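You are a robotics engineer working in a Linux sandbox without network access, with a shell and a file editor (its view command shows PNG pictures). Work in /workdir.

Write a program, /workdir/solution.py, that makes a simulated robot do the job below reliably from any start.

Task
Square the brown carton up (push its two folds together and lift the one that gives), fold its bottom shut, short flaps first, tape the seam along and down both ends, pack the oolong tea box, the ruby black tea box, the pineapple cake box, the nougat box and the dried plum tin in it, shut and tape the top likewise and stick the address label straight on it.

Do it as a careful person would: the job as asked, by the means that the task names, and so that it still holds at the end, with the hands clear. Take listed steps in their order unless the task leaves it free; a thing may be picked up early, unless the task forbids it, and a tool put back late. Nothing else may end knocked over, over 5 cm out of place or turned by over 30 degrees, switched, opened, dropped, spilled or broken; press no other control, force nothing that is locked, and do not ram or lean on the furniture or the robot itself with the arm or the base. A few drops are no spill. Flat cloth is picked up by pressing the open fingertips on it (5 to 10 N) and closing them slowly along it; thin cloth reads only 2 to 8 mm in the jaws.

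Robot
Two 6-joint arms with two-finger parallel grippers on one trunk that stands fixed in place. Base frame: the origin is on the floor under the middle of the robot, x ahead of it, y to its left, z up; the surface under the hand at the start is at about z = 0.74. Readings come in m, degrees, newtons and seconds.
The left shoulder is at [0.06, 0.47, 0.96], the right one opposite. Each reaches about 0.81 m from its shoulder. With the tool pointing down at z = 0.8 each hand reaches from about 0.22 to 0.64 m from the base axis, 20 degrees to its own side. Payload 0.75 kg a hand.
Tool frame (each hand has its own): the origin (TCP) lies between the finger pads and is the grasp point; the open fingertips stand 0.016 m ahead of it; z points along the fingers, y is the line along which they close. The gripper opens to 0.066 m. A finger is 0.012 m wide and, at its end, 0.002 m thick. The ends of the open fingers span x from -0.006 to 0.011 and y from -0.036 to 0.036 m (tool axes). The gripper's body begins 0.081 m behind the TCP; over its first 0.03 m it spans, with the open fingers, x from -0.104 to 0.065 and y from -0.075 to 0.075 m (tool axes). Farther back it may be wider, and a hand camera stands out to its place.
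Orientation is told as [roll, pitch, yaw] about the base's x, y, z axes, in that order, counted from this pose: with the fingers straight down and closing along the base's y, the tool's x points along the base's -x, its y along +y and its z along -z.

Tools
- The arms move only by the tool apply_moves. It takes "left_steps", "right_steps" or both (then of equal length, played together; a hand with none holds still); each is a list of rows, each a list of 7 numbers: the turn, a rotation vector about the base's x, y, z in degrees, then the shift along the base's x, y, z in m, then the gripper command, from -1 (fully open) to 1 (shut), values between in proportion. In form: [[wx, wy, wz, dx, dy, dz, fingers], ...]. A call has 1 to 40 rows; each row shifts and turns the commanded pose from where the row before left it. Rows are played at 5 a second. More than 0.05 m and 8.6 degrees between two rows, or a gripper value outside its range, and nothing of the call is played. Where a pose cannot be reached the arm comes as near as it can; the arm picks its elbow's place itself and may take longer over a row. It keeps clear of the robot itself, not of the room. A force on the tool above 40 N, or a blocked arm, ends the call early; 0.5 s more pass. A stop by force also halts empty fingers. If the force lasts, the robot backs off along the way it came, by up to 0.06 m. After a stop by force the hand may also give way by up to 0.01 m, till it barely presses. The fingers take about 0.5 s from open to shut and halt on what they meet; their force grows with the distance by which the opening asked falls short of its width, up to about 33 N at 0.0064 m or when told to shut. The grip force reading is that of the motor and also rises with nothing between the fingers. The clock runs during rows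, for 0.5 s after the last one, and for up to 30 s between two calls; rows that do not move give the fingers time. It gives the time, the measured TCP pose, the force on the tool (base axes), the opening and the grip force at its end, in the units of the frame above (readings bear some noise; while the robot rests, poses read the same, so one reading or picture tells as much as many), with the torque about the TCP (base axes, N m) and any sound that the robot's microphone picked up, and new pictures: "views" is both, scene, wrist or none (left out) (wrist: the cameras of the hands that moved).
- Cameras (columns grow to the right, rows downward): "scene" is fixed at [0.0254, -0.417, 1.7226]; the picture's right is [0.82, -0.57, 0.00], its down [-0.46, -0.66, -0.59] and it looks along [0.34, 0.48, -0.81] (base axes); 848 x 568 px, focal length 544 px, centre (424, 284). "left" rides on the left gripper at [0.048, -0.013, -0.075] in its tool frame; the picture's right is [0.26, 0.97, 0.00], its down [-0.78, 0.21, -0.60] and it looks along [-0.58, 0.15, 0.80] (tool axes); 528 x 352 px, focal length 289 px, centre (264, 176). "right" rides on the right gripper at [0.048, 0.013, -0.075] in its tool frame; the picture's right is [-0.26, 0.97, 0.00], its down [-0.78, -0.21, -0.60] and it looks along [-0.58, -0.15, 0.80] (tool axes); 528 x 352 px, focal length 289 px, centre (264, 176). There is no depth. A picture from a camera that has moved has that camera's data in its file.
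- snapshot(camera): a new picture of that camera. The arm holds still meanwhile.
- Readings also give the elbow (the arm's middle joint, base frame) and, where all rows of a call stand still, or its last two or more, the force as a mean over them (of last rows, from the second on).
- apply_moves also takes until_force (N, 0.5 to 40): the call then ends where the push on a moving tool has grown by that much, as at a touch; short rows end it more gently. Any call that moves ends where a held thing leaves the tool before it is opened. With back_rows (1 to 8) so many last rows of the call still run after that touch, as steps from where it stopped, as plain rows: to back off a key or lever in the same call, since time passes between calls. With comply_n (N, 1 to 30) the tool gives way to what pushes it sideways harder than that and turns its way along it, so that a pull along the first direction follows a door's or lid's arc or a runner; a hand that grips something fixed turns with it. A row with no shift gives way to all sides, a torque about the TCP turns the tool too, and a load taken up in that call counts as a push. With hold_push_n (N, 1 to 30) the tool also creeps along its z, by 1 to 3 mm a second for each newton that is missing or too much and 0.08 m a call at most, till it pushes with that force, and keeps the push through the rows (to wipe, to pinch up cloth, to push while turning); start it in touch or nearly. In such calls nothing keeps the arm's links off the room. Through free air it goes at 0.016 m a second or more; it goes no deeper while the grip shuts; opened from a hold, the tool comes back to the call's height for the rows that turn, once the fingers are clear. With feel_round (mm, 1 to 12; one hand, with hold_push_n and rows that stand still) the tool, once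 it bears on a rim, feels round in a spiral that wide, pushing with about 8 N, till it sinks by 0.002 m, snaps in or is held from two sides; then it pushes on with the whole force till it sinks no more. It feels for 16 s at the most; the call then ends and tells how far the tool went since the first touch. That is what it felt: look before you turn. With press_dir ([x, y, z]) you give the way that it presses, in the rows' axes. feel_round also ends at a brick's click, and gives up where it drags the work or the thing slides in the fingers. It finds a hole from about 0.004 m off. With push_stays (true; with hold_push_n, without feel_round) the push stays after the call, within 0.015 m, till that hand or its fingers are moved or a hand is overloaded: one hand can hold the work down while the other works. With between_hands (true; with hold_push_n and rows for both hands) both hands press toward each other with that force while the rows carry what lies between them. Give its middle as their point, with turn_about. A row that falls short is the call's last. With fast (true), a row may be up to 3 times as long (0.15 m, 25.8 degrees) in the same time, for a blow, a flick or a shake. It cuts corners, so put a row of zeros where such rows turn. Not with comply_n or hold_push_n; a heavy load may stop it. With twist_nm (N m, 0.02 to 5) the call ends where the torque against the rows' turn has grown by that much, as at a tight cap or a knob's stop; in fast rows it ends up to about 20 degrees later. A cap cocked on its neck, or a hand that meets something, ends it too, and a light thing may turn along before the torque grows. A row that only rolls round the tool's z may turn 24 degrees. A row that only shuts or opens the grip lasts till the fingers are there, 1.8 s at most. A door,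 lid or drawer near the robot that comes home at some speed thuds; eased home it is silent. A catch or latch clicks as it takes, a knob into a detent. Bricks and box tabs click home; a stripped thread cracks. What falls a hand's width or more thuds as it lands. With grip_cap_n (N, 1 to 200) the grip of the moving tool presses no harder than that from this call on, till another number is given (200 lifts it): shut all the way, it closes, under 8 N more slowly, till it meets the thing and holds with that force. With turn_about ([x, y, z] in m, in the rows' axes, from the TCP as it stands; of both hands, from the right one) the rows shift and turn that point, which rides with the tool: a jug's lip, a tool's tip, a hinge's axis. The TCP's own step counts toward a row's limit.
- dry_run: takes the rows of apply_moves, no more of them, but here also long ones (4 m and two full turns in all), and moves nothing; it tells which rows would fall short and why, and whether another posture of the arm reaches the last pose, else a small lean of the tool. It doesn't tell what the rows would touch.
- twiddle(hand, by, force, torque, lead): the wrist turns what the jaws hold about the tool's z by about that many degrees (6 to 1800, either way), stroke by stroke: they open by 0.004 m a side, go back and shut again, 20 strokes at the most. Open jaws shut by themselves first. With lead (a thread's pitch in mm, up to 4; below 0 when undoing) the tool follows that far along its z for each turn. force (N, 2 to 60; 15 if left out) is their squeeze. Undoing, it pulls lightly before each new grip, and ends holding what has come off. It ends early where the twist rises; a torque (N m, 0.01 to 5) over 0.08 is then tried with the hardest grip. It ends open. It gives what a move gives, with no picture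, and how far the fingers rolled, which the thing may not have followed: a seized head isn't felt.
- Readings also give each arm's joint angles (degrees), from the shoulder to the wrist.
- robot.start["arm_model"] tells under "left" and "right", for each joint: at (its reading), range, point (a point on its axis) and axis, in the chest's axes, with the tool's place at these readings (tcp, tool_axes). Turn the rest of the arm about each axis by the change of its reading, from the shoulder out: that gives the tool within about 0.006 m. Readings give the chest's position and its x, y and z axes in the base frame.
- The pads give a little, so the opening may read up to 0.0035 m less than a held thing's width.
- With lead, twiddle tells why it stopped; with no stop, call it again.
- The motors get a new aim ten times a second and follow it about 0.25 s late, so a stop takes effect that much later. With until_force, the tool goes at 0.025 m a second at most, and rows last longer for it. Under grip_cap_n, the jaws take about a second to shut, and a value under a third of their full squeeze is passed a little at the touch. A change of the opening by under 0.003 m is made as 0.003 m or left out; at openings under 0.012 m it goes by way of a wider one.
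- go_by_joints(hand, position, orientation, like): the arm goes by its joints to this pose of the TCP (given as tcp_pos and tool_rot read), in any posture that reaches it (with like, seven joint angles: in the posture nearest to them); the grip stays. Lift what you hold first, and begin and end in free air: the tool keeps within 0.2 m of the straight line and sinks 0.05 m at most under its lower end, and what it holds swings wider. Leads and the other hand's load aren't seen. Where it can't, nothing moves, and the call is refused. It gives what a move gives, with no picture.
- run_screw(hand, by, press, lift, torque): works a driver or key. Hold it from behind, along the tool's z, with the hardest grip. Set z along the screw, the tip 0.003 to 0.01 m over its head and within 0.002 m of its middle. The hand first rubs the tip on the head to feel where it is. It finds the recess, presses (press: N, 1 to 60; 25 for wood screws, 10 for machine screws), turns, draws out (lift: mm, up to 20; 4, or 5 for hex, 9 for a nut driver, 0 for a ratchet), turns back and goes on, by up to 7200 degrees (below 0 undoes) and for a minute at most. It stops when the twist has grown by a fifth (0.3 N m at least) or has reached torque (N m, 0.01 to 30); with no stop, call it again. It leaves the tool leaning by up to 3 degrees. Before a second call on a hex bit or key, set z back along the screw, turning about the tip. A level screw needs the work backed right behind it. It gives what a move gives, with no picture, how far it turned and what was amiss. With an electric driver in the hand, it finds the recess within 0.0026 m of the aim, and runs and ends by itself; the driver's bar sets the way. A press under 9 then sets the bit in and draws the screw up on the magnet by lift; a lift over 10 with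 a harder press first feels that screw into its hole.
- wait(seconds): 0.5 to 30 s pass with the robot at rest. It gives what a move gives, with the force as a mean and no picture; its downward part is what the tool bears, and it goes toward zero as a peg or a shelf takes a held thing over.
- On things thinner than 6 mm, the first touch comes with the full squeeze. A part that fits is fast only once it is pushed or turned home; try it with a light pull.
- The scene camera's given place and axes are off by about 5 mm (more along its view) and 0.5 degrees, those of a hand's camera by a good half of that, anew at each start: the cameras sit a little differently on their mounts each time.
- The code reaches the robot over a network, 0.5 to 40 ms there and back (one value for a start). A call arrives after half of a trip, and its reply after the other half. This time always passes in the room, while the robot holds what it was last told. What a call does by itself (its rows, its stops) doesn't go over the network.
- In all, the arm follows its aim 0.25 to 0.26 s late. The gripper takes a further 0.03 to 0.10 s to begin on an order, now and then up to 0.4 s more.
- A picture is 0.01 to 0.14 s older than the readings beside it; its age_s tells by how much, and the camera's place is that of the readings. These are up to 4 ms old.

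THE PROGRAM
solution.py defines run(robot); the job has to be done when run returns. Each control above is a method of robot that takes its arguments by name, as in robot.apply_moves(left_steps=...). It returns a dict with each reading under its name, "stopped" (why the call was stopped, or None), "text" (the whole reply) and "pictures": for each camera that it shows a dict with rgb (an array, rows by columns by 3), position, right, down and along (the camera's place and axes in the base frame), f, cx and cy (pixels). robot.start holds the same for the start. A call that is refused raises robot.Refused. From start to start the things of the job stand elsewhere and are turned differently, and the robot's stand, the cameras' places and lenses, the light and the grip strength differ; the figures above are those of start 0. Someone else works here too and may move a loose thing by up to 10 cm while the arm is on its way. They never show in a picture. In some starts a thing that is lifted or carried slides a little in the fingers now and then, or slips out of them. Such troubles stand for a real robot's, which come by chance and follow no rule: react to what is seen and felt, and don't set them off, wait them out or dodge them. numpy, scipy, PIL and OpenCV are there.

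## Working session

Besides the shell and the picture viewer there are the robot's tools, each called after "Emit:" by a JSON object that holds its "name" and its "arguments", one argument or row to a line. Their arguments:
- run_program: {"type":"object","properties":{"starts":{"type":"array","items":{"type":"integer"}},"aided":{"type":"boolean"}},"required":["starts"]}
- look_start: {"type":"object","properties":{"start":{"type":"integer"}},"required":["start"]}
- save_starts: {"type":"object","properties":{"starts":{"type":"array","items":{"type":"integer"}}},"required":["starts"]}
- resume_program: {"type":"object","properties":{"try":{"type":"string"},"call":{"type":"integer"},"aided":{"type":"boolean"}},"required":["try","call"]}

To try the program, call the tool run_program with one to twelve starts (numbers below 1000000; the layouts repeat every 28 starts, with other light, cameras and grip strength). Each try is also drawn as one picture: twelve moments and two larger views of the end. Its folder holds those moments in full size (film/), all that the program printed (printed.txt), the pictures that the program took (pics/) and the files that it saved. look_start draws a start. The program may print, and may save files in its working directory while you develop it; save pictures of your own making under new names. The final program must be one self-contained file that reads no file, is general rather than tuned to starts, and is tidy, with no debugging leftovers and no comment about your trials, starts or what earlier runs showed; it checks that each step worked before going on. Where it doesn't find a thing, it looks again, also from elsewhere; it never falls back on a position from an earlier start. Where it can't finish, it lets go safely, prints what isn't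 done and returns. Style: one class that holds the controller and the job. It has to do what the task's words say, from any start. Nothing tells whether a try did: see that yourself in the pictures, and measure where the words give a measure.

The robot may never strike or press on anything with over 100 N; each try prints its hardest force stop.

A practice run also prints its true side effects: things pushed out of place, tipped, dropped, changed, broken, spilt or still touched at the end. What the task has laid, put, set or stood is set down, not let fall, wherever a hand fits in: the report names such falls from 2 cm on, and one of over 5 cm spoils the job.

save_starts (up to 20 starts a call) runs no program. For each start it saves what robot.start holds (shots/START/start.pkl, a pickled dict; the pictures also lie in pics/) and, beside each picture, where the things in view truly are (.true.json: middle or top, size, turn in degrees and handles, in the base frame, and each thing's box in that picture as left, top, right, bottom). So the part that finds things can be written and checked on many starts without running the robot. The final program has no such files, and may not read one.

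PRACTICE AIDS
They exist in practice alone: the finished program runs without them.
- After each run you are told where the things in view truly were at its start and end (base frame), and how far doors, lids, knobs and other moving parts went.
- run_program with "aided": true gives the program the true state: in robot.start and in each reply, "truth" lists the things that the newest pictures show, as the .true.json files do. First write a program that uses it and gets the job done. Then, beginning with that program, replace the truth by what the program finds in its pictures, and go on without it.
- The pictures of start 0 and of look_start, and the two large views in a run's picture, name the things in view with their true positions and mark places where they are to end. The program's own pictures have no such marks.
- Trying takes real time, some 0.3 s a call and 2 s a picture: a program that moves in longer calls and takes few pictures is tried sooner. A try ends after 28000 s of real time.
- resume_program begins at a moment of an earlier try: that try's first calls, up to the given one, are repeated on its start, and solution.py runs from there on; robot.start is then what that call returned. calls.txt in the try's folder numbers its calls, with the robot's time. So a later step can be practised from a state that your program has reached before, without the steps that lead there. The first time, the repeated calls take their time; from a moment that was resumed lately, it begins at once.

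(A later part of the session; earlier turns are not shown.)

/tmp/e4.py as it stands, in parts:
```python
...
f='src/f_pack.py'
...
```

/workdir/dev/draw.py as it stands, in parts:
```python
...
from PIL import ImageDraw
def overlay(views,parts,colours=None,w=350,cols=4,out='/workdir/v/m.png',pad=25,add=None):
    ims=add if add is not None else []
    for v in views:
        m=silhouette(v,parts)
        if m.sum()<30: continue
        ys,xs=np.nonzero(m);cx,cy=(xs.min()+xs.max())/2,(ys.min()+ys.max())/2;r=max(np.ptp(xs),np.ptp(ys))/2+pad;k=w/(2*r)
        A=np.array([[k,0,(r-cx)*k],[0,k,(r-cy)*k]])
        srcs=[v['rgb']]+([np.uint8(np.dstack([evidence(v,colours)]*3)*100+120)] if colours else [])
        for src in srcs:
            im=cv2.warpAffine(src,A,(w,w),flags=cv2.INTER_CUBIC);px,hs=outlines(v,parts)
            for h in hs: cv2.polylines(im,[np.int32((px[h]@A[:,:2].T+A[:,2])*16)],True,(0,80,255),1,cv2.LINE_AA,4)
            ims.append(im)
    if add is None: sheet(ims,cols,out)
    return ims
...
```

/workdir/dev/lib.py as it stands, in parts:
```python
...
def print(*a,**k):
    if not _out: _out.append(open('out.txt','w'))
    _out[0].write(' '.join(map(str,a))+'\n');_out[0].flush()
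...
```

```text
truly, at the start (base frame, m): brown carton middle [0.42, 0.155, 0.742], turned -90.0 degrees; oolong tea box middle [0.516, 0.434, 0.766], turned -99.0 degrees; brown carton inside top [0.375, 0.155, 0.818], turned -90.0 degrees; ruby black tea box middle [0.502, 0.341, 0.766], turned -99.0 degrees; pineapple cake box middle [0.404, 0.451, 0.764], turned -99.0 degrees; nougat box middle [0.39, 0.358, 0.764], turned -99.0 degrees; dried plum tin middle [0.301, 0.419, 0.766], turned -99.0 degrees; address label middle [0.356, -0.391, 0.815], turned -87.0 degrees; brown carton back bottom flap middle [0.331, 0.005, 0.751], turned to 0.0 degrees (shut 90.0, open 0.0); brown carton back wall middle [0.42, 0.005, 0.751], turned to 178.0 degrees (shut 90.0, open 0.0); brown carton right wall middle [0.42, -0.03, 0.744], turned to 2.0 degrees (shut 90.0, open 0.0); brown carton back top flap middle [0.509, 0.005, 0.751], turned to 0.0 degrees (shut 90.0, open 0.0); brown carton front bottom flap middle [0.331, 0.155, 0.742], turned to 0.0 degrees (shut 90.0, open 0.0); brown carton left bottom flap middle [0.335, 0.19, 0.748], turned to 0.0 degrees (shut 90.0, open 0.0); brown carton left wall middle [0.42, 0.19, 0.748], turned to 2.0 degrees (shut 90.0, open 0.0); red tape gun middle [0.436, -0.204, 0.769], turned 6.0 degrees
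truly, at the end (base frame, m): brown carton middle [0.45, 0.042, 0.792], turned -88.0 degrees; address label middle [0.377, -0.002, 0.845], turned 4.0 degrees; brown carton right top flap middle [0.377, -0.031, 0.839], turned to 89.9 degrees (shut 90.0, open 0.0); brown carton left top flap middle [0.37, 0.116, 0.839], turned to 89.9 degrees (shut 90.0, open 0.0); brown carton back top flap middle [0.335, 0.044, 0.843], turned to 90.3 degrees (shut 90.0, open 0.0); brown carton right wall middle [0.377, -0.069, 0.792], turned to 91.9 degrees (shut 90.0, open 0.0); brown carton front top flap middle [0.412, 0.041, 0.843], turned to 90.0 degrees (shut 90.0, open 0.0); brown carton left wall middle [0.37, 0.155, 0.792], turned to 91.9 degrees (shut 90.0, open 0.0); red tape gun middle [0.421, -0.196, 0.769], turned 11.0 degrees; brown carton back wall middle [0.297, 0.043, 0.792], turned to 88.1 degrees (shut 90.0, open 0.0); label feeder middle [0.382, -0.39, 0.777], turned -87.0 degrees
truly, parts that move: brown carton back bottom flap turns from 90 (shut) to 0 (open) degrees: 0 at the start, -8.2 to 90.3 on the way, 90 at the end; brown carton back wall turns from 90 (shut) to 0 (open) degrees: 178 at the start, 45 to 178 on the way, 88.1 at the end; brown carton right wall turns from 90 (shut) to 0 (open) degrees: 2 at the start, 2 to 135 on the way, 91.9 at the end; brown carton back top flap turns from 90 (shut) to 0 (open) degrees: 0 at the start, -103.8 to 90.3 on the way, 90.3 at the end; brown carton front bottom flap turns from 90 (shut) to 0 (open) degrees: 0 at the start, -2.9 to 90.3 on the way, 90 at the end; brown carton left bottom flap turns from 90 (shut) to 0 (open) degrees: 0 at the start, 0 to 134.1 on the way, 89.7 at the end; brown carton left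 wall turns from 90 (shut) to 0 (open) degrees: 2 at the start, 2 to 135 on the way, 91.9 at the end; brown carton left top flap turns from 90 (shut) to 0 (open) degrees: 0 at the start, -99.6 to 134.1 on the way, 89.9 at the end
The job is done.

start 235: the program ran to its end; ended at 1051 s after 594 calls; force stops 0; side effects: none; picture: runs/111_start235/film.png
truly, at the start (base frame, m): brown carton middle [0.42, 0.105, 0.742], turned -90.0 degrees; oolong tea box middle [0.519, 0.404, 0.766], turned -99.0 degrees; brown carton inside top [0.375, 0.105, 0.818], turned -90.0 degrees; ruby black tea box middle [0.504, 0.312, 0.766], turned -99.0 degrees; pineapple cake box middle [0.408, 0.422, 0.764], turned -99.0 degrees; nougat box middle [0.393, 0.33, 0.764], turned -99.0 degrees; dried plum tin middle [0.305, 0.392, 0.766], turned -99.0 degrees; address label middle [0.341, -0.428, 0.815], turned -105.0 degrees; brown carton back bottom flap middle [0.331, -0.045, 0.751], turned to 0.0 degrees (shut 90.0, open 0.0); brown carton front bottom flap middle [0.331, 0.105, 0.742], turned to 0.0 degrees (shut 90.0, open 0.0); brown carton left bottom flap middle [0.335, 0.14, 0.748], turned to 0.0 degrees (shut 90.0, open 0.0); brown carton back wall middle [0.42, -0.045, 0.751], turned to 178.0 degrees (shut 90.0, open 0.0); brown carton left wall middle [0.42, 0.14, 0.748], turned to 2.0 degrees (shut 90.0, open 0.0); brown carton back top flap middle [0.509, -0.045, 0.751], turned to 0.0 degrees (shut 90.0, open 0.0); white parts board middle [0.415, 0.374, 0.743], turned -99.0 degrees; brown carton front top flap middle [0.509, 0.105, 0.742], turned to 0.0 degrees (shut 90.0, open 0.0)
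truly, at the end (base frame, m): brown carton middle [0.439, 0.044, 0.792], turned -88.0 degrees; address label middle [0.355, 0.041, 0.845], turned 2.0 degrees; brown carton right top flap middle [0.366, -0.03, 0.839], turned to 89.9 degrees (shut 90.0, open 0.0); brown carton left top flap middle [0.358, 0.117, 0.839], turned to 89.9 degrees (shut 90.0, open 0.0); brown carton back top flap middle [0.324, 0.044, 0.843], turned to 90.3 degrees (shut 90.0, open 0.0); brown carton right wall middle [0.367, -0.068, 0.792], turned to 91.8 degrees (shut 90.0, open 0.0); brown carton front top flap middle [0.401, 0.042, 0.843], turned to 90.1 degrees (shut 90.0, open 0.0); brown carton left wall middle [0.358, 0.155, 0.792], turned to 91.8 degrees (shut 90.0, open 0.0); brown carton back wall middle [0.285, 0.043, 0.792], turned to 88.2 degrees (shut 90.0, open 0.0); red tape gun middle [0.408, -0.254, 0.769], turned 15.0 degrees
truly, parts that move: brown carton back bottom flap turns from 90 (shut) to 0 (open) degrees: 0 at the start, -6.6 to 90.3 on the way, 90 at the end; brown carton front bottom flap turns from 90 (shut) to 0 (open) degrees: 0 at the start, -0.3 to 90.3 on the way, 90 at the end; brown carton left bottom flap turns from 90 (shut) to 0 (open) degrees: 0 at the start, 0 to 133.4 on the way, 89.7 at the end; brown carton back wall turns from 90 (shut) to 0 (open) degrees: 178 at the start, 45 to 178 on the way, 88.2 at the end; brown carton left wall turns from 90 (shut) to 0 (open) degrees: 2 at the start, 2 to 135 on the way, 91.8 at the end; brown carton back top flap turns from 90 (shut) to 0 (open) degrees: 0 at the start, -101.9 to 90.3 on the way, 90.3 at the end; brown carton front top flap turns from 90 (shut) to 0 (open) degrees: 0 at the start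, -99 to 90.2 on the way, 90.1 at the end; brown carton right bottom flap turns from 90 (shut) to 0 (open) degrees: -0 at the start, -4.5 to 131.6 on the way, 89.7 at the end
The job is done.

start 236: the program ran to its end; ended at 1055 s after 610 calls; force stops 0; side effects: none; picture: runs/111_start236/film.png
truly, at the start (base frame, m): brown carton middle [0.52, 0.155, 0.742], turned -90.0 degrees; oolong tea box middle [0.606, 0.439, 0.766], turned -93.0 degrees; brown carton inside top [0.475, 0.155, 0.818], turned -90.0 degrees; ruby black tea box middle [0.601, 0.345, 0.766], turned -93.0 degrees; pineapple cake box middle [0.493, 0.446, 0.764], turned -93.0 degrees; nougat box middle [0.488, 0.352, 0.764], turned -93.0 degrees; dried plum tin middle [0.394, 0.404, 0.766], turned -93.0 degrees; address label middle [0.534, -0.393, 0.815], turned -83.0 degrees; brown carton back bottom flap middle [0.431, 0.005, 0.751], turned to 0.0 degrees (shut 90.0, open 0.0); brown carton back wall middle [0.52, 0.005, 0.751], turned to 178.0 degrees (shut 90.0, open 0.0); brown carton front bottom flap middle [0.431, 0.155, 0.742], turned to 0.0 degrees (shut 90.0, open 0.0); brown carton left bottom flap middle [0.435, 0.19, 0.748], turned to 0.0 degrees (shut 90.0, open 0.0); white parts board middle [0.506, 0.398, 0.743], turned -93.0 degrees; brown carton left wall middle [0.52, 0.19, 0.748], turned to 2.0 degrees (shut 90.0, open 0.0); brown carton back top flap middle [0.609, 0.005, 0.751], turned to 0.0 degrees (shut 90.0, open 0.0); red tape gun middle [0.51, -0.214, 0.769], turned 7.0 degrees
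truly, at the end (base frame, m): brown carton middle [0.471, 0.038, 0.792], turned -89.0 degrees; address label middle [0.371, 0.031, 0.845], turned 3.0 degrees; brown carton right top flap middle [0.398, -0.035, 0.839], turned to 90.0 degrees (shut 90.0, open 0.0); brown carton left top flap middle [0.391, 0.113, 0.839], turned to 90.0 degrees (shut 90.0, open 0.0); brown carton back top flap middle [0.356, 0.04, 0.843], turned to 90.3 degrees (shut 90.0, open 0.0); brown carton right wall middle [0.397, -0.073, 0.792], turned to 91.8 degrees (shut 90.0, open 0.0); brown carton front top flap middle [0.433, 0.037, 0.843], turned to 89.9 degrees (shut 90.0, open 0.0); brown carton left wall middle [0.392, 0.151, 0.792], turned to 91.8 degrees (shut 90.0, open 0.0); brown carton back wall middle [0.318, 0.039, 0.792], turned to 88.2 degrees (shut 90.0, open 0.0); red tape gun middle [0.501, -0.203, 0.769], turned 13.0 degrees
truly, parts that move: brown carton back bottom flap turns from 90 (shut) to 0 (open) degrees: 0 at the start, -9.1 to 90.2 on the way, 90 at the end; brown carton back wall turns from 90 (shut) to 0 (open) degrees: 178 at the start, 45 to 178 on the way, 88.2 at the end; brown carton front bottom flap turns from 90 (shut) to 0 (open) degrees: 0 at the start, -0.5 to 90.3 on the way, 90 at the end; brown carton left bottom flap turns from 90 (shut) to 0 (open) degrees: 0 at the start, -4.9 to 133.9 on the way, 89.7 at the end; brown carton left wall turns from 90 (shut) to 0 (open) degrees: 2 at the start, 2 to 135 on the way, 91.8 at the end; brown carton back top flap turns from 90 (shut) to 0 (open) degrees: 0 at the start, -100.4 to 90.3 on the way, 90.3 at the end; brown carton right bottom flap turns from 90 (shut) to 0 (open) degrees: -0 at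 the start, -0.1 to 131.4 on the way, 89.7 at the end; brown carton left top flap turns from 90 (shut) to 0 (open) degrees: 0 at the start, -95.8 to 132.6 on the way, 90 at the end
The job is done.

start 238: the program ran to its end; ended at 1084 s after 628 calls; force stops 0; side effects: none; picture: runs/111_start238/film.png
truly, at the start (base frame, m): brown carton middle [0.475, 0.169, 0.742], turned -90.0 degrees; oolong tea box middle [0.552, 0.464, 0.766], turned -85.0 degrees; brown carton inside top [0.431, 0.168, 0.818], turned -90.0 degrees; ruby black tea box middle [0.559, 0.37, 0.766], turned -85.0 degrees; pineapple cake box middle [0.439, 0.455, 0.764], turned -85.0 degrees; nougat box middle [0.447, 0.361, 0.764], turned -85.0 degrees; dried plum tin middle [0.346, 0.4, 0.766], turned -85.0 degrees; address label middle [0.404, -0.387, 0.815], turned -94.0 degrees; brown carton back bottom flap middle [0.387, 0.018, 0.751], turned to 0.0 degrees (shut 90.0, open 0.0); brown carton right bottom flap middle [0.391, -0.017, 0.744], turned to -0.0 degrees (shut 90.0, open 0.0); brown carton back wall middle [0.476, 0.019, 0.751], turned to 178.0 degrees (shut 90.0, open 0.0); brown carton right wall middle [0.476, -0.016, 0.744], turned to 2.0 degrees (shut 90.0, open 0.0); brown carton front bottom flap middle [0.386, 0.168, 0.742], turned to 0.0 degrees (shut 90.0, open 0.0); white parts board middle [0.458, 0.409, 0.743], turned -85.0 degrees; brown carton left bottom flap middle [0.39, 0.203, 0.748], turned to 0.0 degrees (shut 90.0, open 0.0); brown carton left wall middle [0.475, 0.204, 0.748], turned to 2.0 degrees (shut 90.0, open 0.0)
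truly, at the end (base frame, m): brown carton middle [0.455, 0.044, 0.792], turned -87.0 degrees; address label middle [0.356, 0.04, 0.845], turned 4.0 degrees; brown carton right top flap middle [0.382, -0.03, 0.839], turned to 90.0 degrees (shut 90.0, open 0.0); brown carton left top flap middle [0.373, 0.117, 0.839], turned to 90.0 degrees (shut 90.0, open 0.0); brown carton back top flap middle [0.339, 0.044, 0.843], turned to 90.3 degrees (shut 90.0, open 0.0); brown carton right wall middle [0.382, -0.068, 0.792], turned to 91.9 degrees (shut 90.0, open 0.0); brown carton front top flap middle [0.416, 0.043, 0.843], turned to 90.1 degrees (shut 90.0, open 0.0); brown carton left wall middle [0.373, 0.155, 0.792], turned to 91.9 degrees (shut 90.0, open 0.0); brown carton back wall middle [0.301, 0.043, 0.792], turned to 88.1 degrees (shut 90.0, open 0.0); red tape gun middle [0.482, -0.222, 0.769], turned 9.0 degrees; label feeder middle [0.43, -0.389, 0.777], turned -94.0 degrees
truly, parts that move: brown carton back bottom flap turns from 90 (shut) to 0 (open) degrees: 0 at the start, -8.6 to 90.3 on the way, 90 at the end; brown carton right bottom flap turns from 90 (shut) to 0 (open) degrees: -0 at the start, -4 to 133.2 on the way, 89.7 at the end; brown carton back wall turns from 90 (shut) to 0 (open) degrees: 178 at the start, 45 to 178 on the way, 88.1 at the end; brown carton right wall turns from 90 (shut) to 0 (open) degrees: 2 at the start, 2 to 135 on the way, 91.9 at the end; brown carton front bottom flap turns from 90 (shut) to 0 (open) degrees: 0 at the start, -3.3 to 90.3 on the way, 90 at the end; brown carton left bottom flap turns from 90 (shut) to 0 (open) degrees: 0 at the start, -6.1 to 133.4 on the way, 89.7 at the end; brown carton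 left wall turns from 90 (shut) to 0 (open) degrees: 2 at the start, 2 to 135 on the way, 91.9 at the end; brown carton left top flap turns from 90 (shut) to 0 (open) degrees: 0 at the start, -99.3 to 133.2 on the way, 90 at the end
The job is done.

start 239: the program ran to its end; ended at 1109 s after 644 calls; force stops 0; side effects: none; picture: runs/111_start239/film.png
truly, at the start (base frame, m): brown carton middle [0.42, 0.055, 0.742], turned -90.0 degrees; oolong tea box middle [0.497, 0.377, 0.766], turned -84.0 degrees; brown carton inside top [0.375, 0.055, 0.818], turned -90.0 degrees; ruby black tea box middle [0.506, 0.284, 0.766], turned -84.0 degrees; pineapple cake box middle [0.385, 0.366, 0.764], turned -84.0 degrees; nougat box middle [0.394, 0.273, 0.764], turned -84.0 degrees; dried plum tin middle [0.293, 0.31, 0.766], turned -84.0 degrees; address label middle [0.382, -0.48, 0.815], turned -98.0 degrees; brown carton front bottom flap middle [0.331, 0.055, 0.742], turned to 0.0 degrees (shut 90.0, open 0.0); brown carton back bottom flap middle [0.331, -0.095, 0.751], turned to 0.0 degrees (shut 90.0, open 0.0); brown carton left bottom flap middle [0.335, 0.09, 0.748], turned to 0.0 degrees (shut 90.0, open 0.0); brown carton back wall middle [0.42, -0.095, 0.751], turned to 178.0 degrees (shut 90.0, open 0.0); brown carton left wall middle [0.42, 0.09, 0.748], turned to 2.0 degrees (shut 90.0, open 0.0); brown carton front top flap middle [0.509, 0.055, 0.742], turned to 0.0 degrees (shut 90.0, open 0.0); brown carton left top flap middle [0.505, 0.09, 0.748], turned to 0.0 degrees (shut 90.0, open 0.0); brown carton back top flap middle [0.509, -0.095, 0.751], turned to 0.0 degrees (shut 90.0, open 0.0)
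truly, at the end (base frame, m): brown carton middle [0.447, 0.042, 0.792], turned -88.0 degrees; address label middle [0.343, 0.039, 0.845], turned 4.0 degrees; brown carton right top flap middle [0.374, -0.032, 0.839], turned to 90.0 degrees (shut 90.0, open 0.0); brown carton left top flap middle [0.366, 0.115, 0.839], turned to 90.0 degrees (shut 90.0, open 0.0); brown carton back top flap middle [0.331, 0.042, 0.843], turned to 90.3 degrees (shut 90.0, open 0.0); brown carton right wall middle [0.374, -0.07, 0.792], turned to 91.8 degrees (shut 90.0, open 0.0); brown carton front top flap middle [0.409, 0.04, 0.843], turned to 90.0 degrees (shut 90.0, open 0.0); brown carton left wall middle [0.365, 0.153, 0.792], turned to 91.8 degrees (shut 90.0, open 0.0); brown carton back wall middle [0.293, 0.041, 0.792], turned to 88.2 degrees (shut 90.0, open 0.0); red tape gun middle [0.434, -0.3, 0.769], turned 15.0 degrees; white parts board middle [0.404, 0.321, 0.743], turned -84.0 degrees
truly, parts that move: brown carton front bottom flap turns from 90 (shut) to 0 (open) degrees: 0 at the start, -3 to 90.3 on the way, 90 at the end; brown carton back bottom flap turns from 90 (shut) to 0 (open) degrees: 0 at the start, -8.7 to 90.3 on the way, 90 at the end; brown carton left bottom flap turns from 90 (shut) to 0 (open) degrees: 0 at the start, -0.7 to 134 on the way, 89.7 at the end; brown carton back wall turns from 90 (shut) to 0 (open) degrees: 178 at the start, 45 to 178 on the way, 88.2 at the end; brown carton left wall turns from 90 (shut) to 0 (open) degrees: 2 at the start, 2 to 135 on the way, 91.8 at the end; brown carton front top flap turns from 90 (shut) to 0 (open) degrees: 0 at the start, -97 to 90.2 on the way, 90 at the end; brown carton left top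 flap turns from 90 (shut) to 0 (open) degrees: 0 at the start, -99.5 to 133.7 on the way, 90 at the end; brown carton back top flap turns from 90 (shut) to 0 (open) degrees: 0 at the start, -103.5 to 90.3 on the way, 90.3 at the end
trying again: the carton did not give
The job is done.

start 241: the program ran to its end; ended at 1027 s after 585 calls; force stops 0; side effects: none; picture: runs/111_start241/film.png
truly, at the start (base frame, m): brown carton middle [0.42, 0.105, 0.742], turned -90.0 degrees; oolong tea box middle [0.517, 0.405, 0.766], turned -85.0 degrees; brown carton inside top [0.375, 0.105, 0.818], turned -90.0 degrees; ruby black tea box middle [0.526, 0.311, 0.766], turned -85.0 degrees; pineapple cake box middle [0.404, 0.394, 0.764], turned -85.0 degrees; nougat box middle [0.413, 0.301, 0.764], turned -85.0 degrees; dried plum tin middle [0.312, 0.338, 0.766], turned -85.0 degrees; address label middle [0.424, -0.44, 0.815], turned -77.0 degrees; brown carton back bottom flap middle [0.331, -0.045, 0.751], turned to 0.0 degrees (shut 90.0, open 0.0); brown carton back wall middle [0.42, -0.045, 0.751], turned to 178.0 degrees (shut 90.0, open 0.0); brown carton back top flap middle [0.509, -0.045, 0.751], turned to 0.0 degrees (shut 90.0, open 0.0); brown carton front bottom flap middle [0.331, 0.105, 0.742], turned to 0.0 degrees (shut 90.0, open 0.0); brown carton left bottom flap middle [0.335, 0.14, 0.748], turned to 0.0 degrees (shut 90.0, open 0.0); brown carton left wall middle [0.42, 0.14, 0.748], turned to 2.0 degrees (shut 90.0, open 0.0); brown carton front top flap middle [0.509, 0.105, 0.742], turned to 0.0 degrees (shut 90.0, open 0.0); red tape gun middle [0.426, -0.267, 0.769], turned 2.0 degrees
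truly, at the end (base frame, m): brown carton middle [0.445, 0.039, 0.792], turned -88.0 degrees; address label middle [0.341, 0.034, 0.845], turned 5.0 degrees; brown carton right top flap middle [0.373, -0.035, 0.839], turned to 90.0 degrees (shut 90.0, open 0.0); brown carton left top flap middle [0.364, 0.112, 0.839], turned to 90.0 degrees (shut 90.0, open 0.0); brown carton back top flap middle [0.33, 0.04, 0.843], turned to 90.3 degrees (shut 90.0, open 0.0); brown carton right wall middle [0.373, -0.073, 0.792], turned to 91.8 degrees (shut 90.0, open 0.0); brown carton front top flap middle [0.407, 0.038, 0.843], turned to 90.1 degrees (shut 90.0, open 0.0); brown carton left wall middle [0.364, 0.15, 0.792], turned to 91.8 degrees (shut 90.0, open 0.0); brown carton back wall middle [0.292, 0.038, 0.792], turned to 88.2 degrees (shut 90.0, open 0.0); red tape gun middle [0.416, -0.257, 0.769], turned 8.0 degrees
truly, parts that move: brown carton back bottom flap turns from 90 (shut) to 0 (open) degrees: 0 at the start, -7.1 to 90.3 on the way, 90 at the end; brown carton back wall turns from 90 (shut) to 0 (open) degrees: 178 at the start, 45 to 178 on the way, 88.2 at the end; brown carton back top flap turns from 90 (shut) to 0 (open) degrees: 0 at the start, -103.5 to 90.3 on the way, 90.3 at the end; brown carton front bottom flap turns from 90 (shut) to 0 (open) degrees: 0 at the start, -2.9 to 90.3 on the way, 90 at the end; brown carton left bottom flap turns from 90 (shut) to 0 (open) degrees: 0 at the start, -4.7 to 133.7 on the way, 89.7 at the end; brown carton left wall turns from 90 (shut) to 0 (open) degrees: 2 at the start, 2 to 135 on the way, 91.8 at the end; brown carton front top flap turns from 90 (shut) to 0 (open) degrees: 0 at the start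, -98.6 to 90.2 on the way, 90.1 at the end; brown carton right bottom flap turns from 90 (shut) to 0 (open) degrees: -0 at the start, -10.2 to 133.4 on the way, 89.7 at the end
The job is done.

start 243: the program ran to its end; ended at 1085 s after 608 calls; force stops 0; side effects: none; picture: runs/111_start243/film.png
truly, at the start (base frame, m): brown carton middle [0.47, 0.105, 0.742], turned -90.0 degrees; oolong tea box middle [0.589, 0.39, 0.766], turned -109.0 degrees; brown carton inside top [0.425, 0.105, 0.818], turned -90.0 degrees; ruby black tea box middle [0.558, 0.301, 0.766], turned -109.0 degrees; pineapple cake box middle [0.482, 0.427, 0.764], turned -109.0 degrees; nougat box middle [0.451, 0.338, 0.764], turned -109.0 degrees; dried plum tin middle [0.375, 0.414, 0.766], turned -109.0 degrees; address label middle [0.465, -0.427, 0.815], turned -102.0 degrees; brown carton back bottom flap middle [0.381, -0.045, 0.751], turned to 0.0 degrees (shut 90.0, open 0.0); brown carton right bottom flap middle [0.385, -0.08, 0.744], turned to -0.0 degrees (shut 90.0, open 0.0); brown carton back wall middle [0.47, -0.045, 0.751], turned to 178.0 degrees (shut 90.0, open 0.0); brown carton front bottom flap middle [0.381, 0.105, 0.742], turned to 0.0 degrees (shut 90.0, open 0.0); brown carton right wall middle [0.47, -0.08, 0.744], turned to 2.0 degrees (shut 90.0, open 0.0); brown carton left bottom flap middle [0.385, 0.14, 0.748], turned to 0.0 degrees (shut 90.0, open 0.0); brown carton left wall middle [0.47, 0.14, 0.748], turned to 2.0 degrees (shut 90.0, open 0.0); brown carton back top flap middle [0.559, -0.045, 0.751], turned to 0.0 degrees (shut 90.0, open 0.0)
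truly, at the end (base frame, m): brown carton middle [0.435, 0.046, 0.792], turned -88.0 degrees; address label middle [0.339, 0.031, 0.845], turned 3.0 degrees; brown carton right top flap middle [0.362, -0.028, 0.839], turned to 90.0 degrees (shut 90.0, open 0.0); brown carton left top flap middle [0.354, 0.119, 0.839], turned to 90.0 degrees (shut 90.0, open 0.0); brown carton back top flap middle [0.319, 0.046, 0.843], turned to 90.3 degrees (shut 90.0, open 0.0); brown carton right wall middle [0.363, -0.067, 0.792], turned to 91.8 degrees (shut 90.0, open 0.0); brown carton front top flap middle [0.397, 0.044, 0.843], turned to 90.1 degrees (shut 90.0, open 0.0); brown carton left wall middle [0.353, 0.157, 0.792], turned to 91.8 degrees (shut 90.0, open 0.0); brown carton back wall middle [0.281, 0.044, 0.792], turned to 88.2 degrees (shut 90.0, open 0.0); red tape gun middle [0.475, -0.251, 0.769], turned 7.0 degrees
truly, parts that move: brown carton back bottom flap turns from 90 (shut) to 0 (open) degrees: 0 at the start, -7.1 to 90.3 on the way, 90 at the end; brown carton right bottom flap turns from 90 (shut) to 0 (open) degrees: -0 at the start, -2.5 to 133.9 on the way, 89.7 at the end; brown carton back wall turns from 90 (shut) to 0 (open) degrees: 178 at the start, 45 to 178 on the way, 88.2 at the end; brown carton front bottom flap turns from 90 (shut) to 0 (open) degrees: 0 at the start, -0.6 to 90.3 on the way, 90 at the end; brown carton right wall turns from 90 (shut) to 0 (open) degrees: 2 at the start, 2 to 135 on the way, 91.8 at the end; brown carton left bottom flap turns from 90 (shut) to 0 (open) degrees: 0 at the start, -3.1 to 133.4 on the way, 89.7 at the end; brown carton left wall turns from 90 (shut) to 0 (open) degrees: 2 at the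 start, 2 to 135 on the way, 91.8 at the end; brown carton back top flap turns from 90 (shut) to 0 (open) degrees: 0 at the start, -101.4 to 90.3 on the way, 90.3 at the end
The job is done.

start 244: the program ran to its end; ended at 1062 s after 600 calls; force stops 0; side effects: none; picture: runs/111_start244/film.png
truly, at the start (base frame, m): brown carton middle [0.42, 0.155, 0.742], turned -90.0 degrees; oolong tea box middle [0.513, 0.428, 0.766], turned -91.0 degrees; brown carton inside top [0.375, 0.155, 0.818], turned -90.0 degrees; ruby black tea box middle [0.511, 0.334, 0.766], turned -91.0 degrees; pineapple cake box middle [0.4, 0.43, 0.764], turned -91.0 degrees; nougat box middle [0.398, 0.336, 0.764], turned -91.0 degrees; dried plum tin middle [0.302, 0.385, 0.766], turned -91.0 degrees; address label middle [0.437, -0.378, 0.815], turned -85.0 degrees; brown carton back bottom flap middle [0.331, 0.005, 0.751], turned to 0.0 degrees (shut 90.0, open 0.0); brown carton right bottom flap middle [0.335, -0.03, 0.744], turned to -0.0 degrees (shut 90.0, open 0.0); brown carton back wall middle [0.42, 0.005, 0.751], turned to 178.0 degrees (shut 90.0, open 0.0); brown carton front bottom flap middle [0.331, 0.155, 0.742], turned to 0.0 degrees (shut 90.0, open 0.0); brown carton left bottom flap middle [0.335, 0.19, 0.748], turned to 0.0 degrees (shut 90.0, open 0.0); white parts board middle [0.414, 0.383, 0.743], turned -91.0 degrees; brown carton back top flap middle [0.509, 0.005, 0.751], turned to 0.0 degrees (shut 90.0, open 0.0); brown carton left wall middle [0.42, 0.19, 0.748], turned to 2.0 degrees (shut 90.0, open 0.0)
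truly, at the end (base frame, m): brown carton middle [0.443, 0.035, 0.792], turned -88.0 degrees; address label middle [0.34, 0.03, 0.845], turned 4.0 degrees; brown carton right top flap middle [0.37, -0.039, 0.839], turned to 90.0 degrees (shut 90.0, open 0.0); brown carton left top flap middle [0.362, 0.109, 0.839], turned to 90.0 degrees (shut 90.0, open 0.0); brown carton back top flap middle [0.328, 0.036, 0.843], turned to 90.3 degrees (shut 90.0, open 0.0); brown carton right wall middle [0.37, -0.077, 0.792], turned to 91.8 degrees (shut 90.0, open 0.0); brown carton front top flap middle [0.405, 0.034, 0.843], turned to 90.1 degrees (shut 90.0, open 0.0); brown carton left wall middle [0.362, 0.147, 0.792], turned to 91.8 degrees (shut 90.0, open 0.0); red tape gun middle [0.411, -0.2, 0.769], turned 16.0 degrees; brown carton back wall middle [0.289, 0.035, 0.792], turned to 88.2 degrees (shut 90.0, open 0.0); label feeder middle [0.463, -0.376, 0.777], turned -85.0 degrees
truly, parts that move: brown carton back bottom flap turns from 90 (shut) to 0 (open) degrees: 0 at the start, -7.1 to 90.2 on the way, 90 at the end; brown carton right bottom flap turns from 90 (shut) to 0 (open) degrees: -0 at the start, -3.8 to 134 on the way, 89.7 at the end; brown carton back wall turns from 90 (shut) to 0 (open) degrees: 178 at the start, 45 to 178 on the way, 88.2 at the end; brown carton front bottom flap turns from 90 (shut) to 0 (open) degrees: 0 at the start, -2.4 to 90.3 on the way, 90 at the end; brown carton left bottom flap turns from 90 (shut) to 0 (open) degrees: 0 at the start, 0 to 134.1 on the way, 89.7 at the end; brown carton back top flap turns from 90 (shut) to 0 (open) degrees: 0 at the start, -104 to 90.3 on the way, 90.3 at the end; brown carton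 left wall turns from 90 (shut) to 0 (open) degrees: 2 at the start, 2 to 135 on the way, 91.8 at the end; brown carton left top flap turns from 90 (shut) to 0 (open) degrees: 0 at the start, -98.1 to 133.8 on the way, 90 at the end
The job is done.

start 245: the program ran to its end; ended at 1049 s after 602 calls; force stops 0; side effects: none; picture: runs/111_start245/film.png
truly, at the start (base frame, m): brown carton middle [0.52, 0.155, 0.742], turned -90.0 degrees; oolong tea box middle [0.586, 0.452, 0.766], turned -90.0 degrees; brown carton inside top [0.475, 0.155, 0.818], turned -90.0 degrees; ruby black tea box middle [0.587, 0.358, 0.766], turned -90.0 degrees; pineapple cake box middle [0.473, 0.451, 0.764], turned -90.0 degrees; nougat box middle [0.474, 0.357, 0.764], turned -90.0 degrees; dried plum tin middle [0.377, 0.404, 0.766], turned -90.0 degrees; address label middle [0.484, -0.391, 0.815], turned -84.0 degrees; brown carton back bottom flap middle [0.431, 0.005, 0.751], turned to 0.0 degrees (shut 90.0, open 0.0); brown carton front bottom flap middle [0.431, 0.155, 0.742], turned to 0.0 degrees (shut 90.0, open 0.0); brown carton back wall middle [0.52, 0.005, 0.751], turned to 178.0 degrees (shut 90.0, open 0.0); brown carton left bottom flap middle [0.435, 0.19, 0.748], turned to 0.0 degrees (shut 90.0, open 0.0); brown carton left wall middle [0.52, 0.19, 0.748], turned to 2.0 degrees (shut 90.0, open 0.0); brown carton back top flap middle [0.609, 0.005, 0.751], turned to 0.0 degrees (shut 90.0, open 0.0); red tape gun middle [0.506, -0.223, 0.769], turned 2.0 degrees; white parts board middle [0.489, 0.404, 0.743], turned -90.0 degrees
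truly, at the end (base frame, m): brown carton middle [0.464, 0.039, 0.792], turned -89.0 degrees; address label middle [0.359, 0.031, 0.845], turned 3.0 degrees; brown carton right top flap middle [0.389, -0.035, 0.839], turned to 89.9 degrees (shut 90.0, open 0.0); brown carton left top flap middle [0.385, 0.113, 0.839], turned to 89.9 degrees (shut 90.0, open 0.0); brown carton back top flap middle [0.348, 0.04, 0.843], turned to 90.2 degrees (shut 90.0, open 0.0); brown carton right wall middle [0.389, -0.073, 0.792], turned to 91.3 degrees (shut 90.0, open 0.0); brown carton front top flap middle [0.426, 0.038, 0.843], turned to 90.0 degrees (shut 90.0, open 0.0); brown carton left wall middle [0.385, 0.151, 0.792], turned to 91.3 degrees (shut 90.0, open 0.0); brown carton back wall middle [0.31, 0.039, 0.792], turned to 88.7 degrees (shut 90.0, open 0.0); red tape gun middle [0.505, -0.213, 0.769], turned 7.0 degrees
truly, parts that move: brown carton back bottom flap turns from 90 (shut) to 0 (open) degrees: 0 at the start, -8.4 to 90.2 on the way, 90 at the end; brown carton front bottom flap turns from 90 (shut) to 0 (open) degrees: 0 at the start, -0.4 to 90.3 on the way, 90 at the end; brown carton back wall turns from 90 (shut) to 0 (open) degrees: 178 at the start, 45 to 178 on the way, 88.7 at the end; brown carton left bottom flap turns from 90 (shut) to 0 (open) degrees: 0 at the start, -5 to 134.2 on the way, 89.7 at the end; brown carton left wall turns from 90 (shut) to 0 (open) degrees: 2 at the start, 2 to 135 on the way, 91.3 at the end; brown carton back top flap turns from 90 (shut) to 0 (open) degrees: 0 at the start, -101.1 to 90.3 on the way, 90.2 at the end; brown carton right bottom flap turns from 90 (shut) to 0 (open) degrees: -0 at the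 start, -1.7 to 134 on the way, 89.7 at the end; brown carton left top flap turns from 90 (shut) to 0 (open) degrees: 0 at the start, -95.8 to 134 on the way, 89.9 at the end
The job is done.
```

```bash
cd /workdir && for s in 224 232; do ls runs/111_start$s/pics | grep png | sed 's/.png//' | tr '\n' ' ' | cut -c150-; echo; done; ls runs/111_start224 runs/111_start224/film
```

```text
ft 029_right 032_left 033_right 036_left 037_right 040_left 041_right 044_scene 051_left 052_right 053_scene 057_left 058_right 059_scene 095_left 096_right 097_scene 108_right 109_scene 122_left 123_right 124_scene 158_right 159_scene 162_right 163_scene 166_right 167_scene 176_left 177_right 178_scene 181_left 182_right 183_scene 186_left 187_right 188_scene 212_left 213_right 214_scene 221_left 222_scene 240_left 241_scene 243_left 266_left 267_right 268_scene 270_left 271_right 288_left 289_right 290_scene 300_left 301_right 302_scene 305_right 306_scene 309_left 310_scene 313_left 314_scene 323_right 324_scene 333_right 334_scene 337_left 338_scene 341_left 342_scene 350_right 351_scene 360_right 361_scene 364_left 365_scene 368_left 369_scene 378_right 379_scene 388_right 389_scene 392_left 393_scene 397_left 398_scene 410_right 411_scene 420_right 421_scene 424_left 425_scene 429_left 430_scene 441_right 442_scene 480_right 481_scene 484_right 485_scene 488_right 489_scene 497_left 498_right 499_scene 502_left 503_right 504_scene 526_left 527_right 528_scene 535_left 536_scene 556_left 557_scene 559_left 580_left 581_right 582_scene 584_left 585_right 588_right 589_scene 592_right 593_scene 601_left 602_scene 605_scene 622_left 623_right 624_scene 

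ft 029_right 032_left 033_right 036_left 037_right 040_left 041_right 044_scene 051_left 052_right 053_scene 057_left 058_right 059_scene 096_left 097_right 098_scene 110_right 111_scene 123_left 124_right 125_scene 159_right 160_scene 163_right 164_scene 169_right 170_scene 179_left 180_right 181_scene 184_left 185_right 186_scene 189_left 190_right 191_scene 216_left 217_right 218_scene 225_left 226_scene 245_left 246_scene 248_left 271_left 272_right 273_scene 275_left 276_right 298_left 299_right 300_scene 310_left 311_right 312_scene 315_right 316_scene 319_left 320_scene 323_left 324_scene 338_right 339_scene 348_right 349_scene 352_left 353_scene 356_left 357_scene 366_right 367_scene 376_right 377_scene 380_left 381_scene 387_left 388_scene 399_right 400_scene 409_right 410_scene 413_left 414_scene 419_left 420_scene 432_right 433_scene 442_right 443_scene 446_left 447_scene 451_left 452_scene 463_right 464_scene 502_right 503_scene 506_right 507_scene 512_right 513_scene 521_left 522_right 523_scene 526_left 527_right 528_scene 531_left 532_right 533_scene 556_left 557_right 558_scene 565_left 566_scene 584_left 585_scene 587_left 608_left 609_right 610_scene 612_left 613_right 616_right 617_scene 621_right 622_scene 630_left 631_scene 634_scene 649_left 650_right 651_scene 

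runs/111_start224:
calls.txt
film
film.png
pics
printed.txt
solution.py

runs/111_start224/film:
00_0s.png
01_102s.png
02_228s.png
03_343s.png
04_523s.png
05_599s.png
06_678s.png
07_782s.png
08_811s.png
09_872s.png
10_972s.png
11_1034s.png
```

View /workdir/runs/111_start232/film.png

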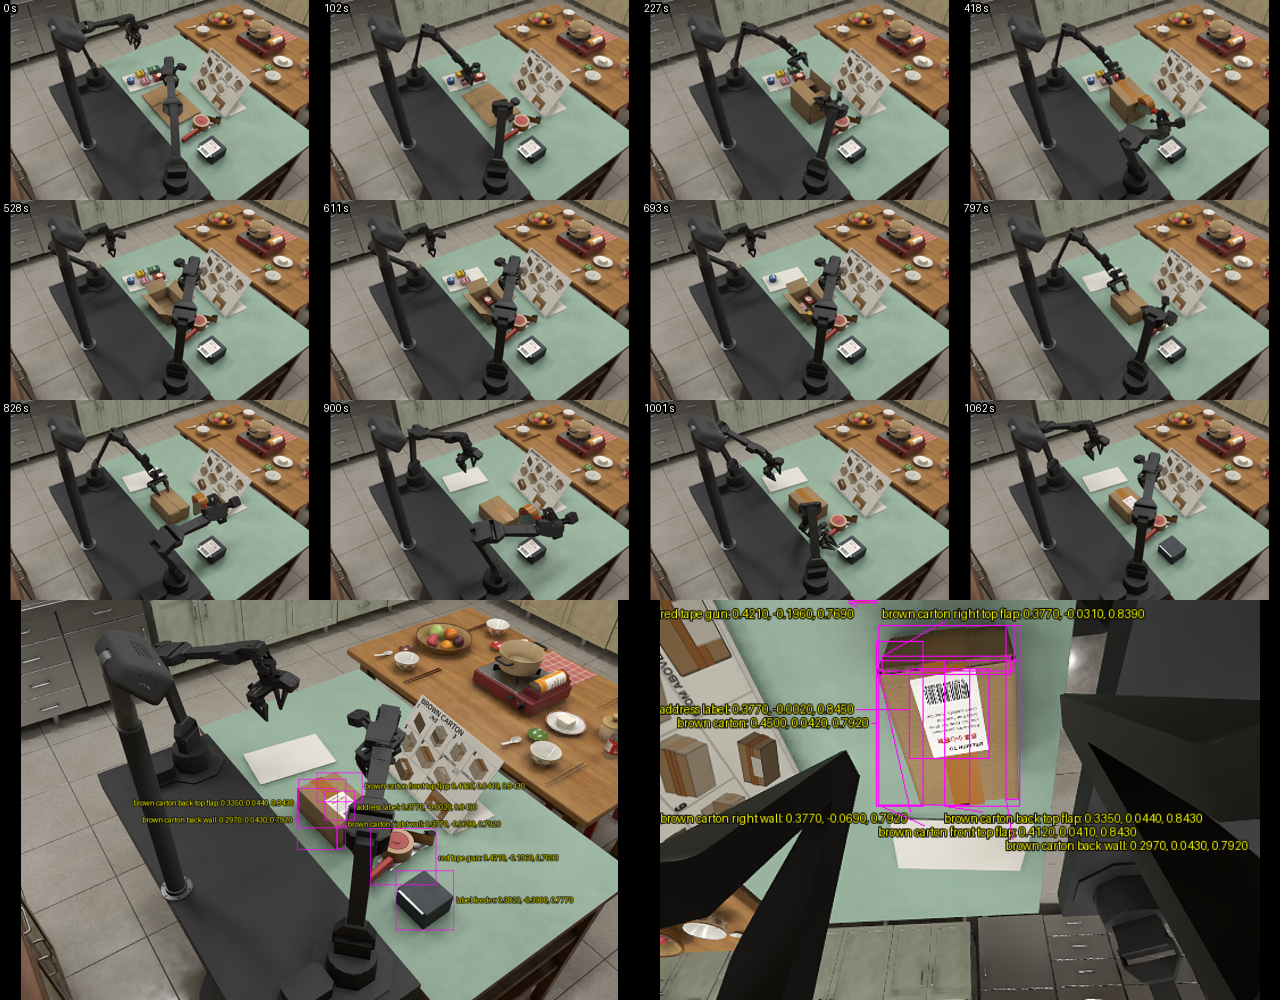

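```bash
cd /workdir && cat > dev/check.py <<'E'
"""check.py run starts... : bottom ends, contents, top ends, label"""
import cv2,glob,sys,numpy as np
rows=[]
for s in sys.argv[2:]:
    d=f'/workdir/runs/{sys.argv[1]}_start{s}/pics/'
    P=sorted((int(f.split('/')[-1].split('_')[0]),f.split('_')[-1][:-4]) for f in glob.glob(d+'*.png'));S=set(P)
    ends=[n for n,c in P if n>100 and c=='left' and (n+1,'right') in S and (n+2,'scene') not in S]
    b,t=ends[0],ends[-1]
    lefts=[n for n,c in P if c=='left' and (n+1,'scene') in S and b<n<t]
    gaps=[(m-n,n) for (n,c),(m,_) in zip(P,P[1:]) if lefts[9]<n<t];last=max(gaps)[1]
    pk=max(n for n,c in P if c=='right' and n<=last)
    lab=max(n for n,c in P if c=='right')
    ims=[]
    for n,c in((b,'left'),(b+1,'right'),(pk,'right'),(t,'left'),(t+1,'right'),(lab,'right')):
        im=cv2.imread(d+f'{n:03d}_{c}.png')[0:300,100:440];im=cv2.resize(im,(330,291));cv2.putText(im,f'{s} {n}{c[0]}',(4,16),0,0.55,(0,0,255),2);ims.append(im)
    rows.append(np.hstack(ims));print(s,ends)
cv2.imwrite('/workdir/v/m.png',np.vstack(rows))
E
python3 dev/check.py 111 224 227 229 232; cp v/m.png v/c1.png; python3 dev/check.py 111 235 236 238 239; cp v/m.png v/c2.png; python3 dev/check.py 111 241 243 244 245; cp v/m.png v/c3.png
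```

```text
224 [270, 584]
227 [268, 591]
229 [285, 604]
232 [275, 612]
235 [268, 591]
236 [283, 602]
238 [296, 623]
239 [323, 640]
241 [275, 583]
243 [286, 604]
244 [274, 596]
245 [275, 601]
```

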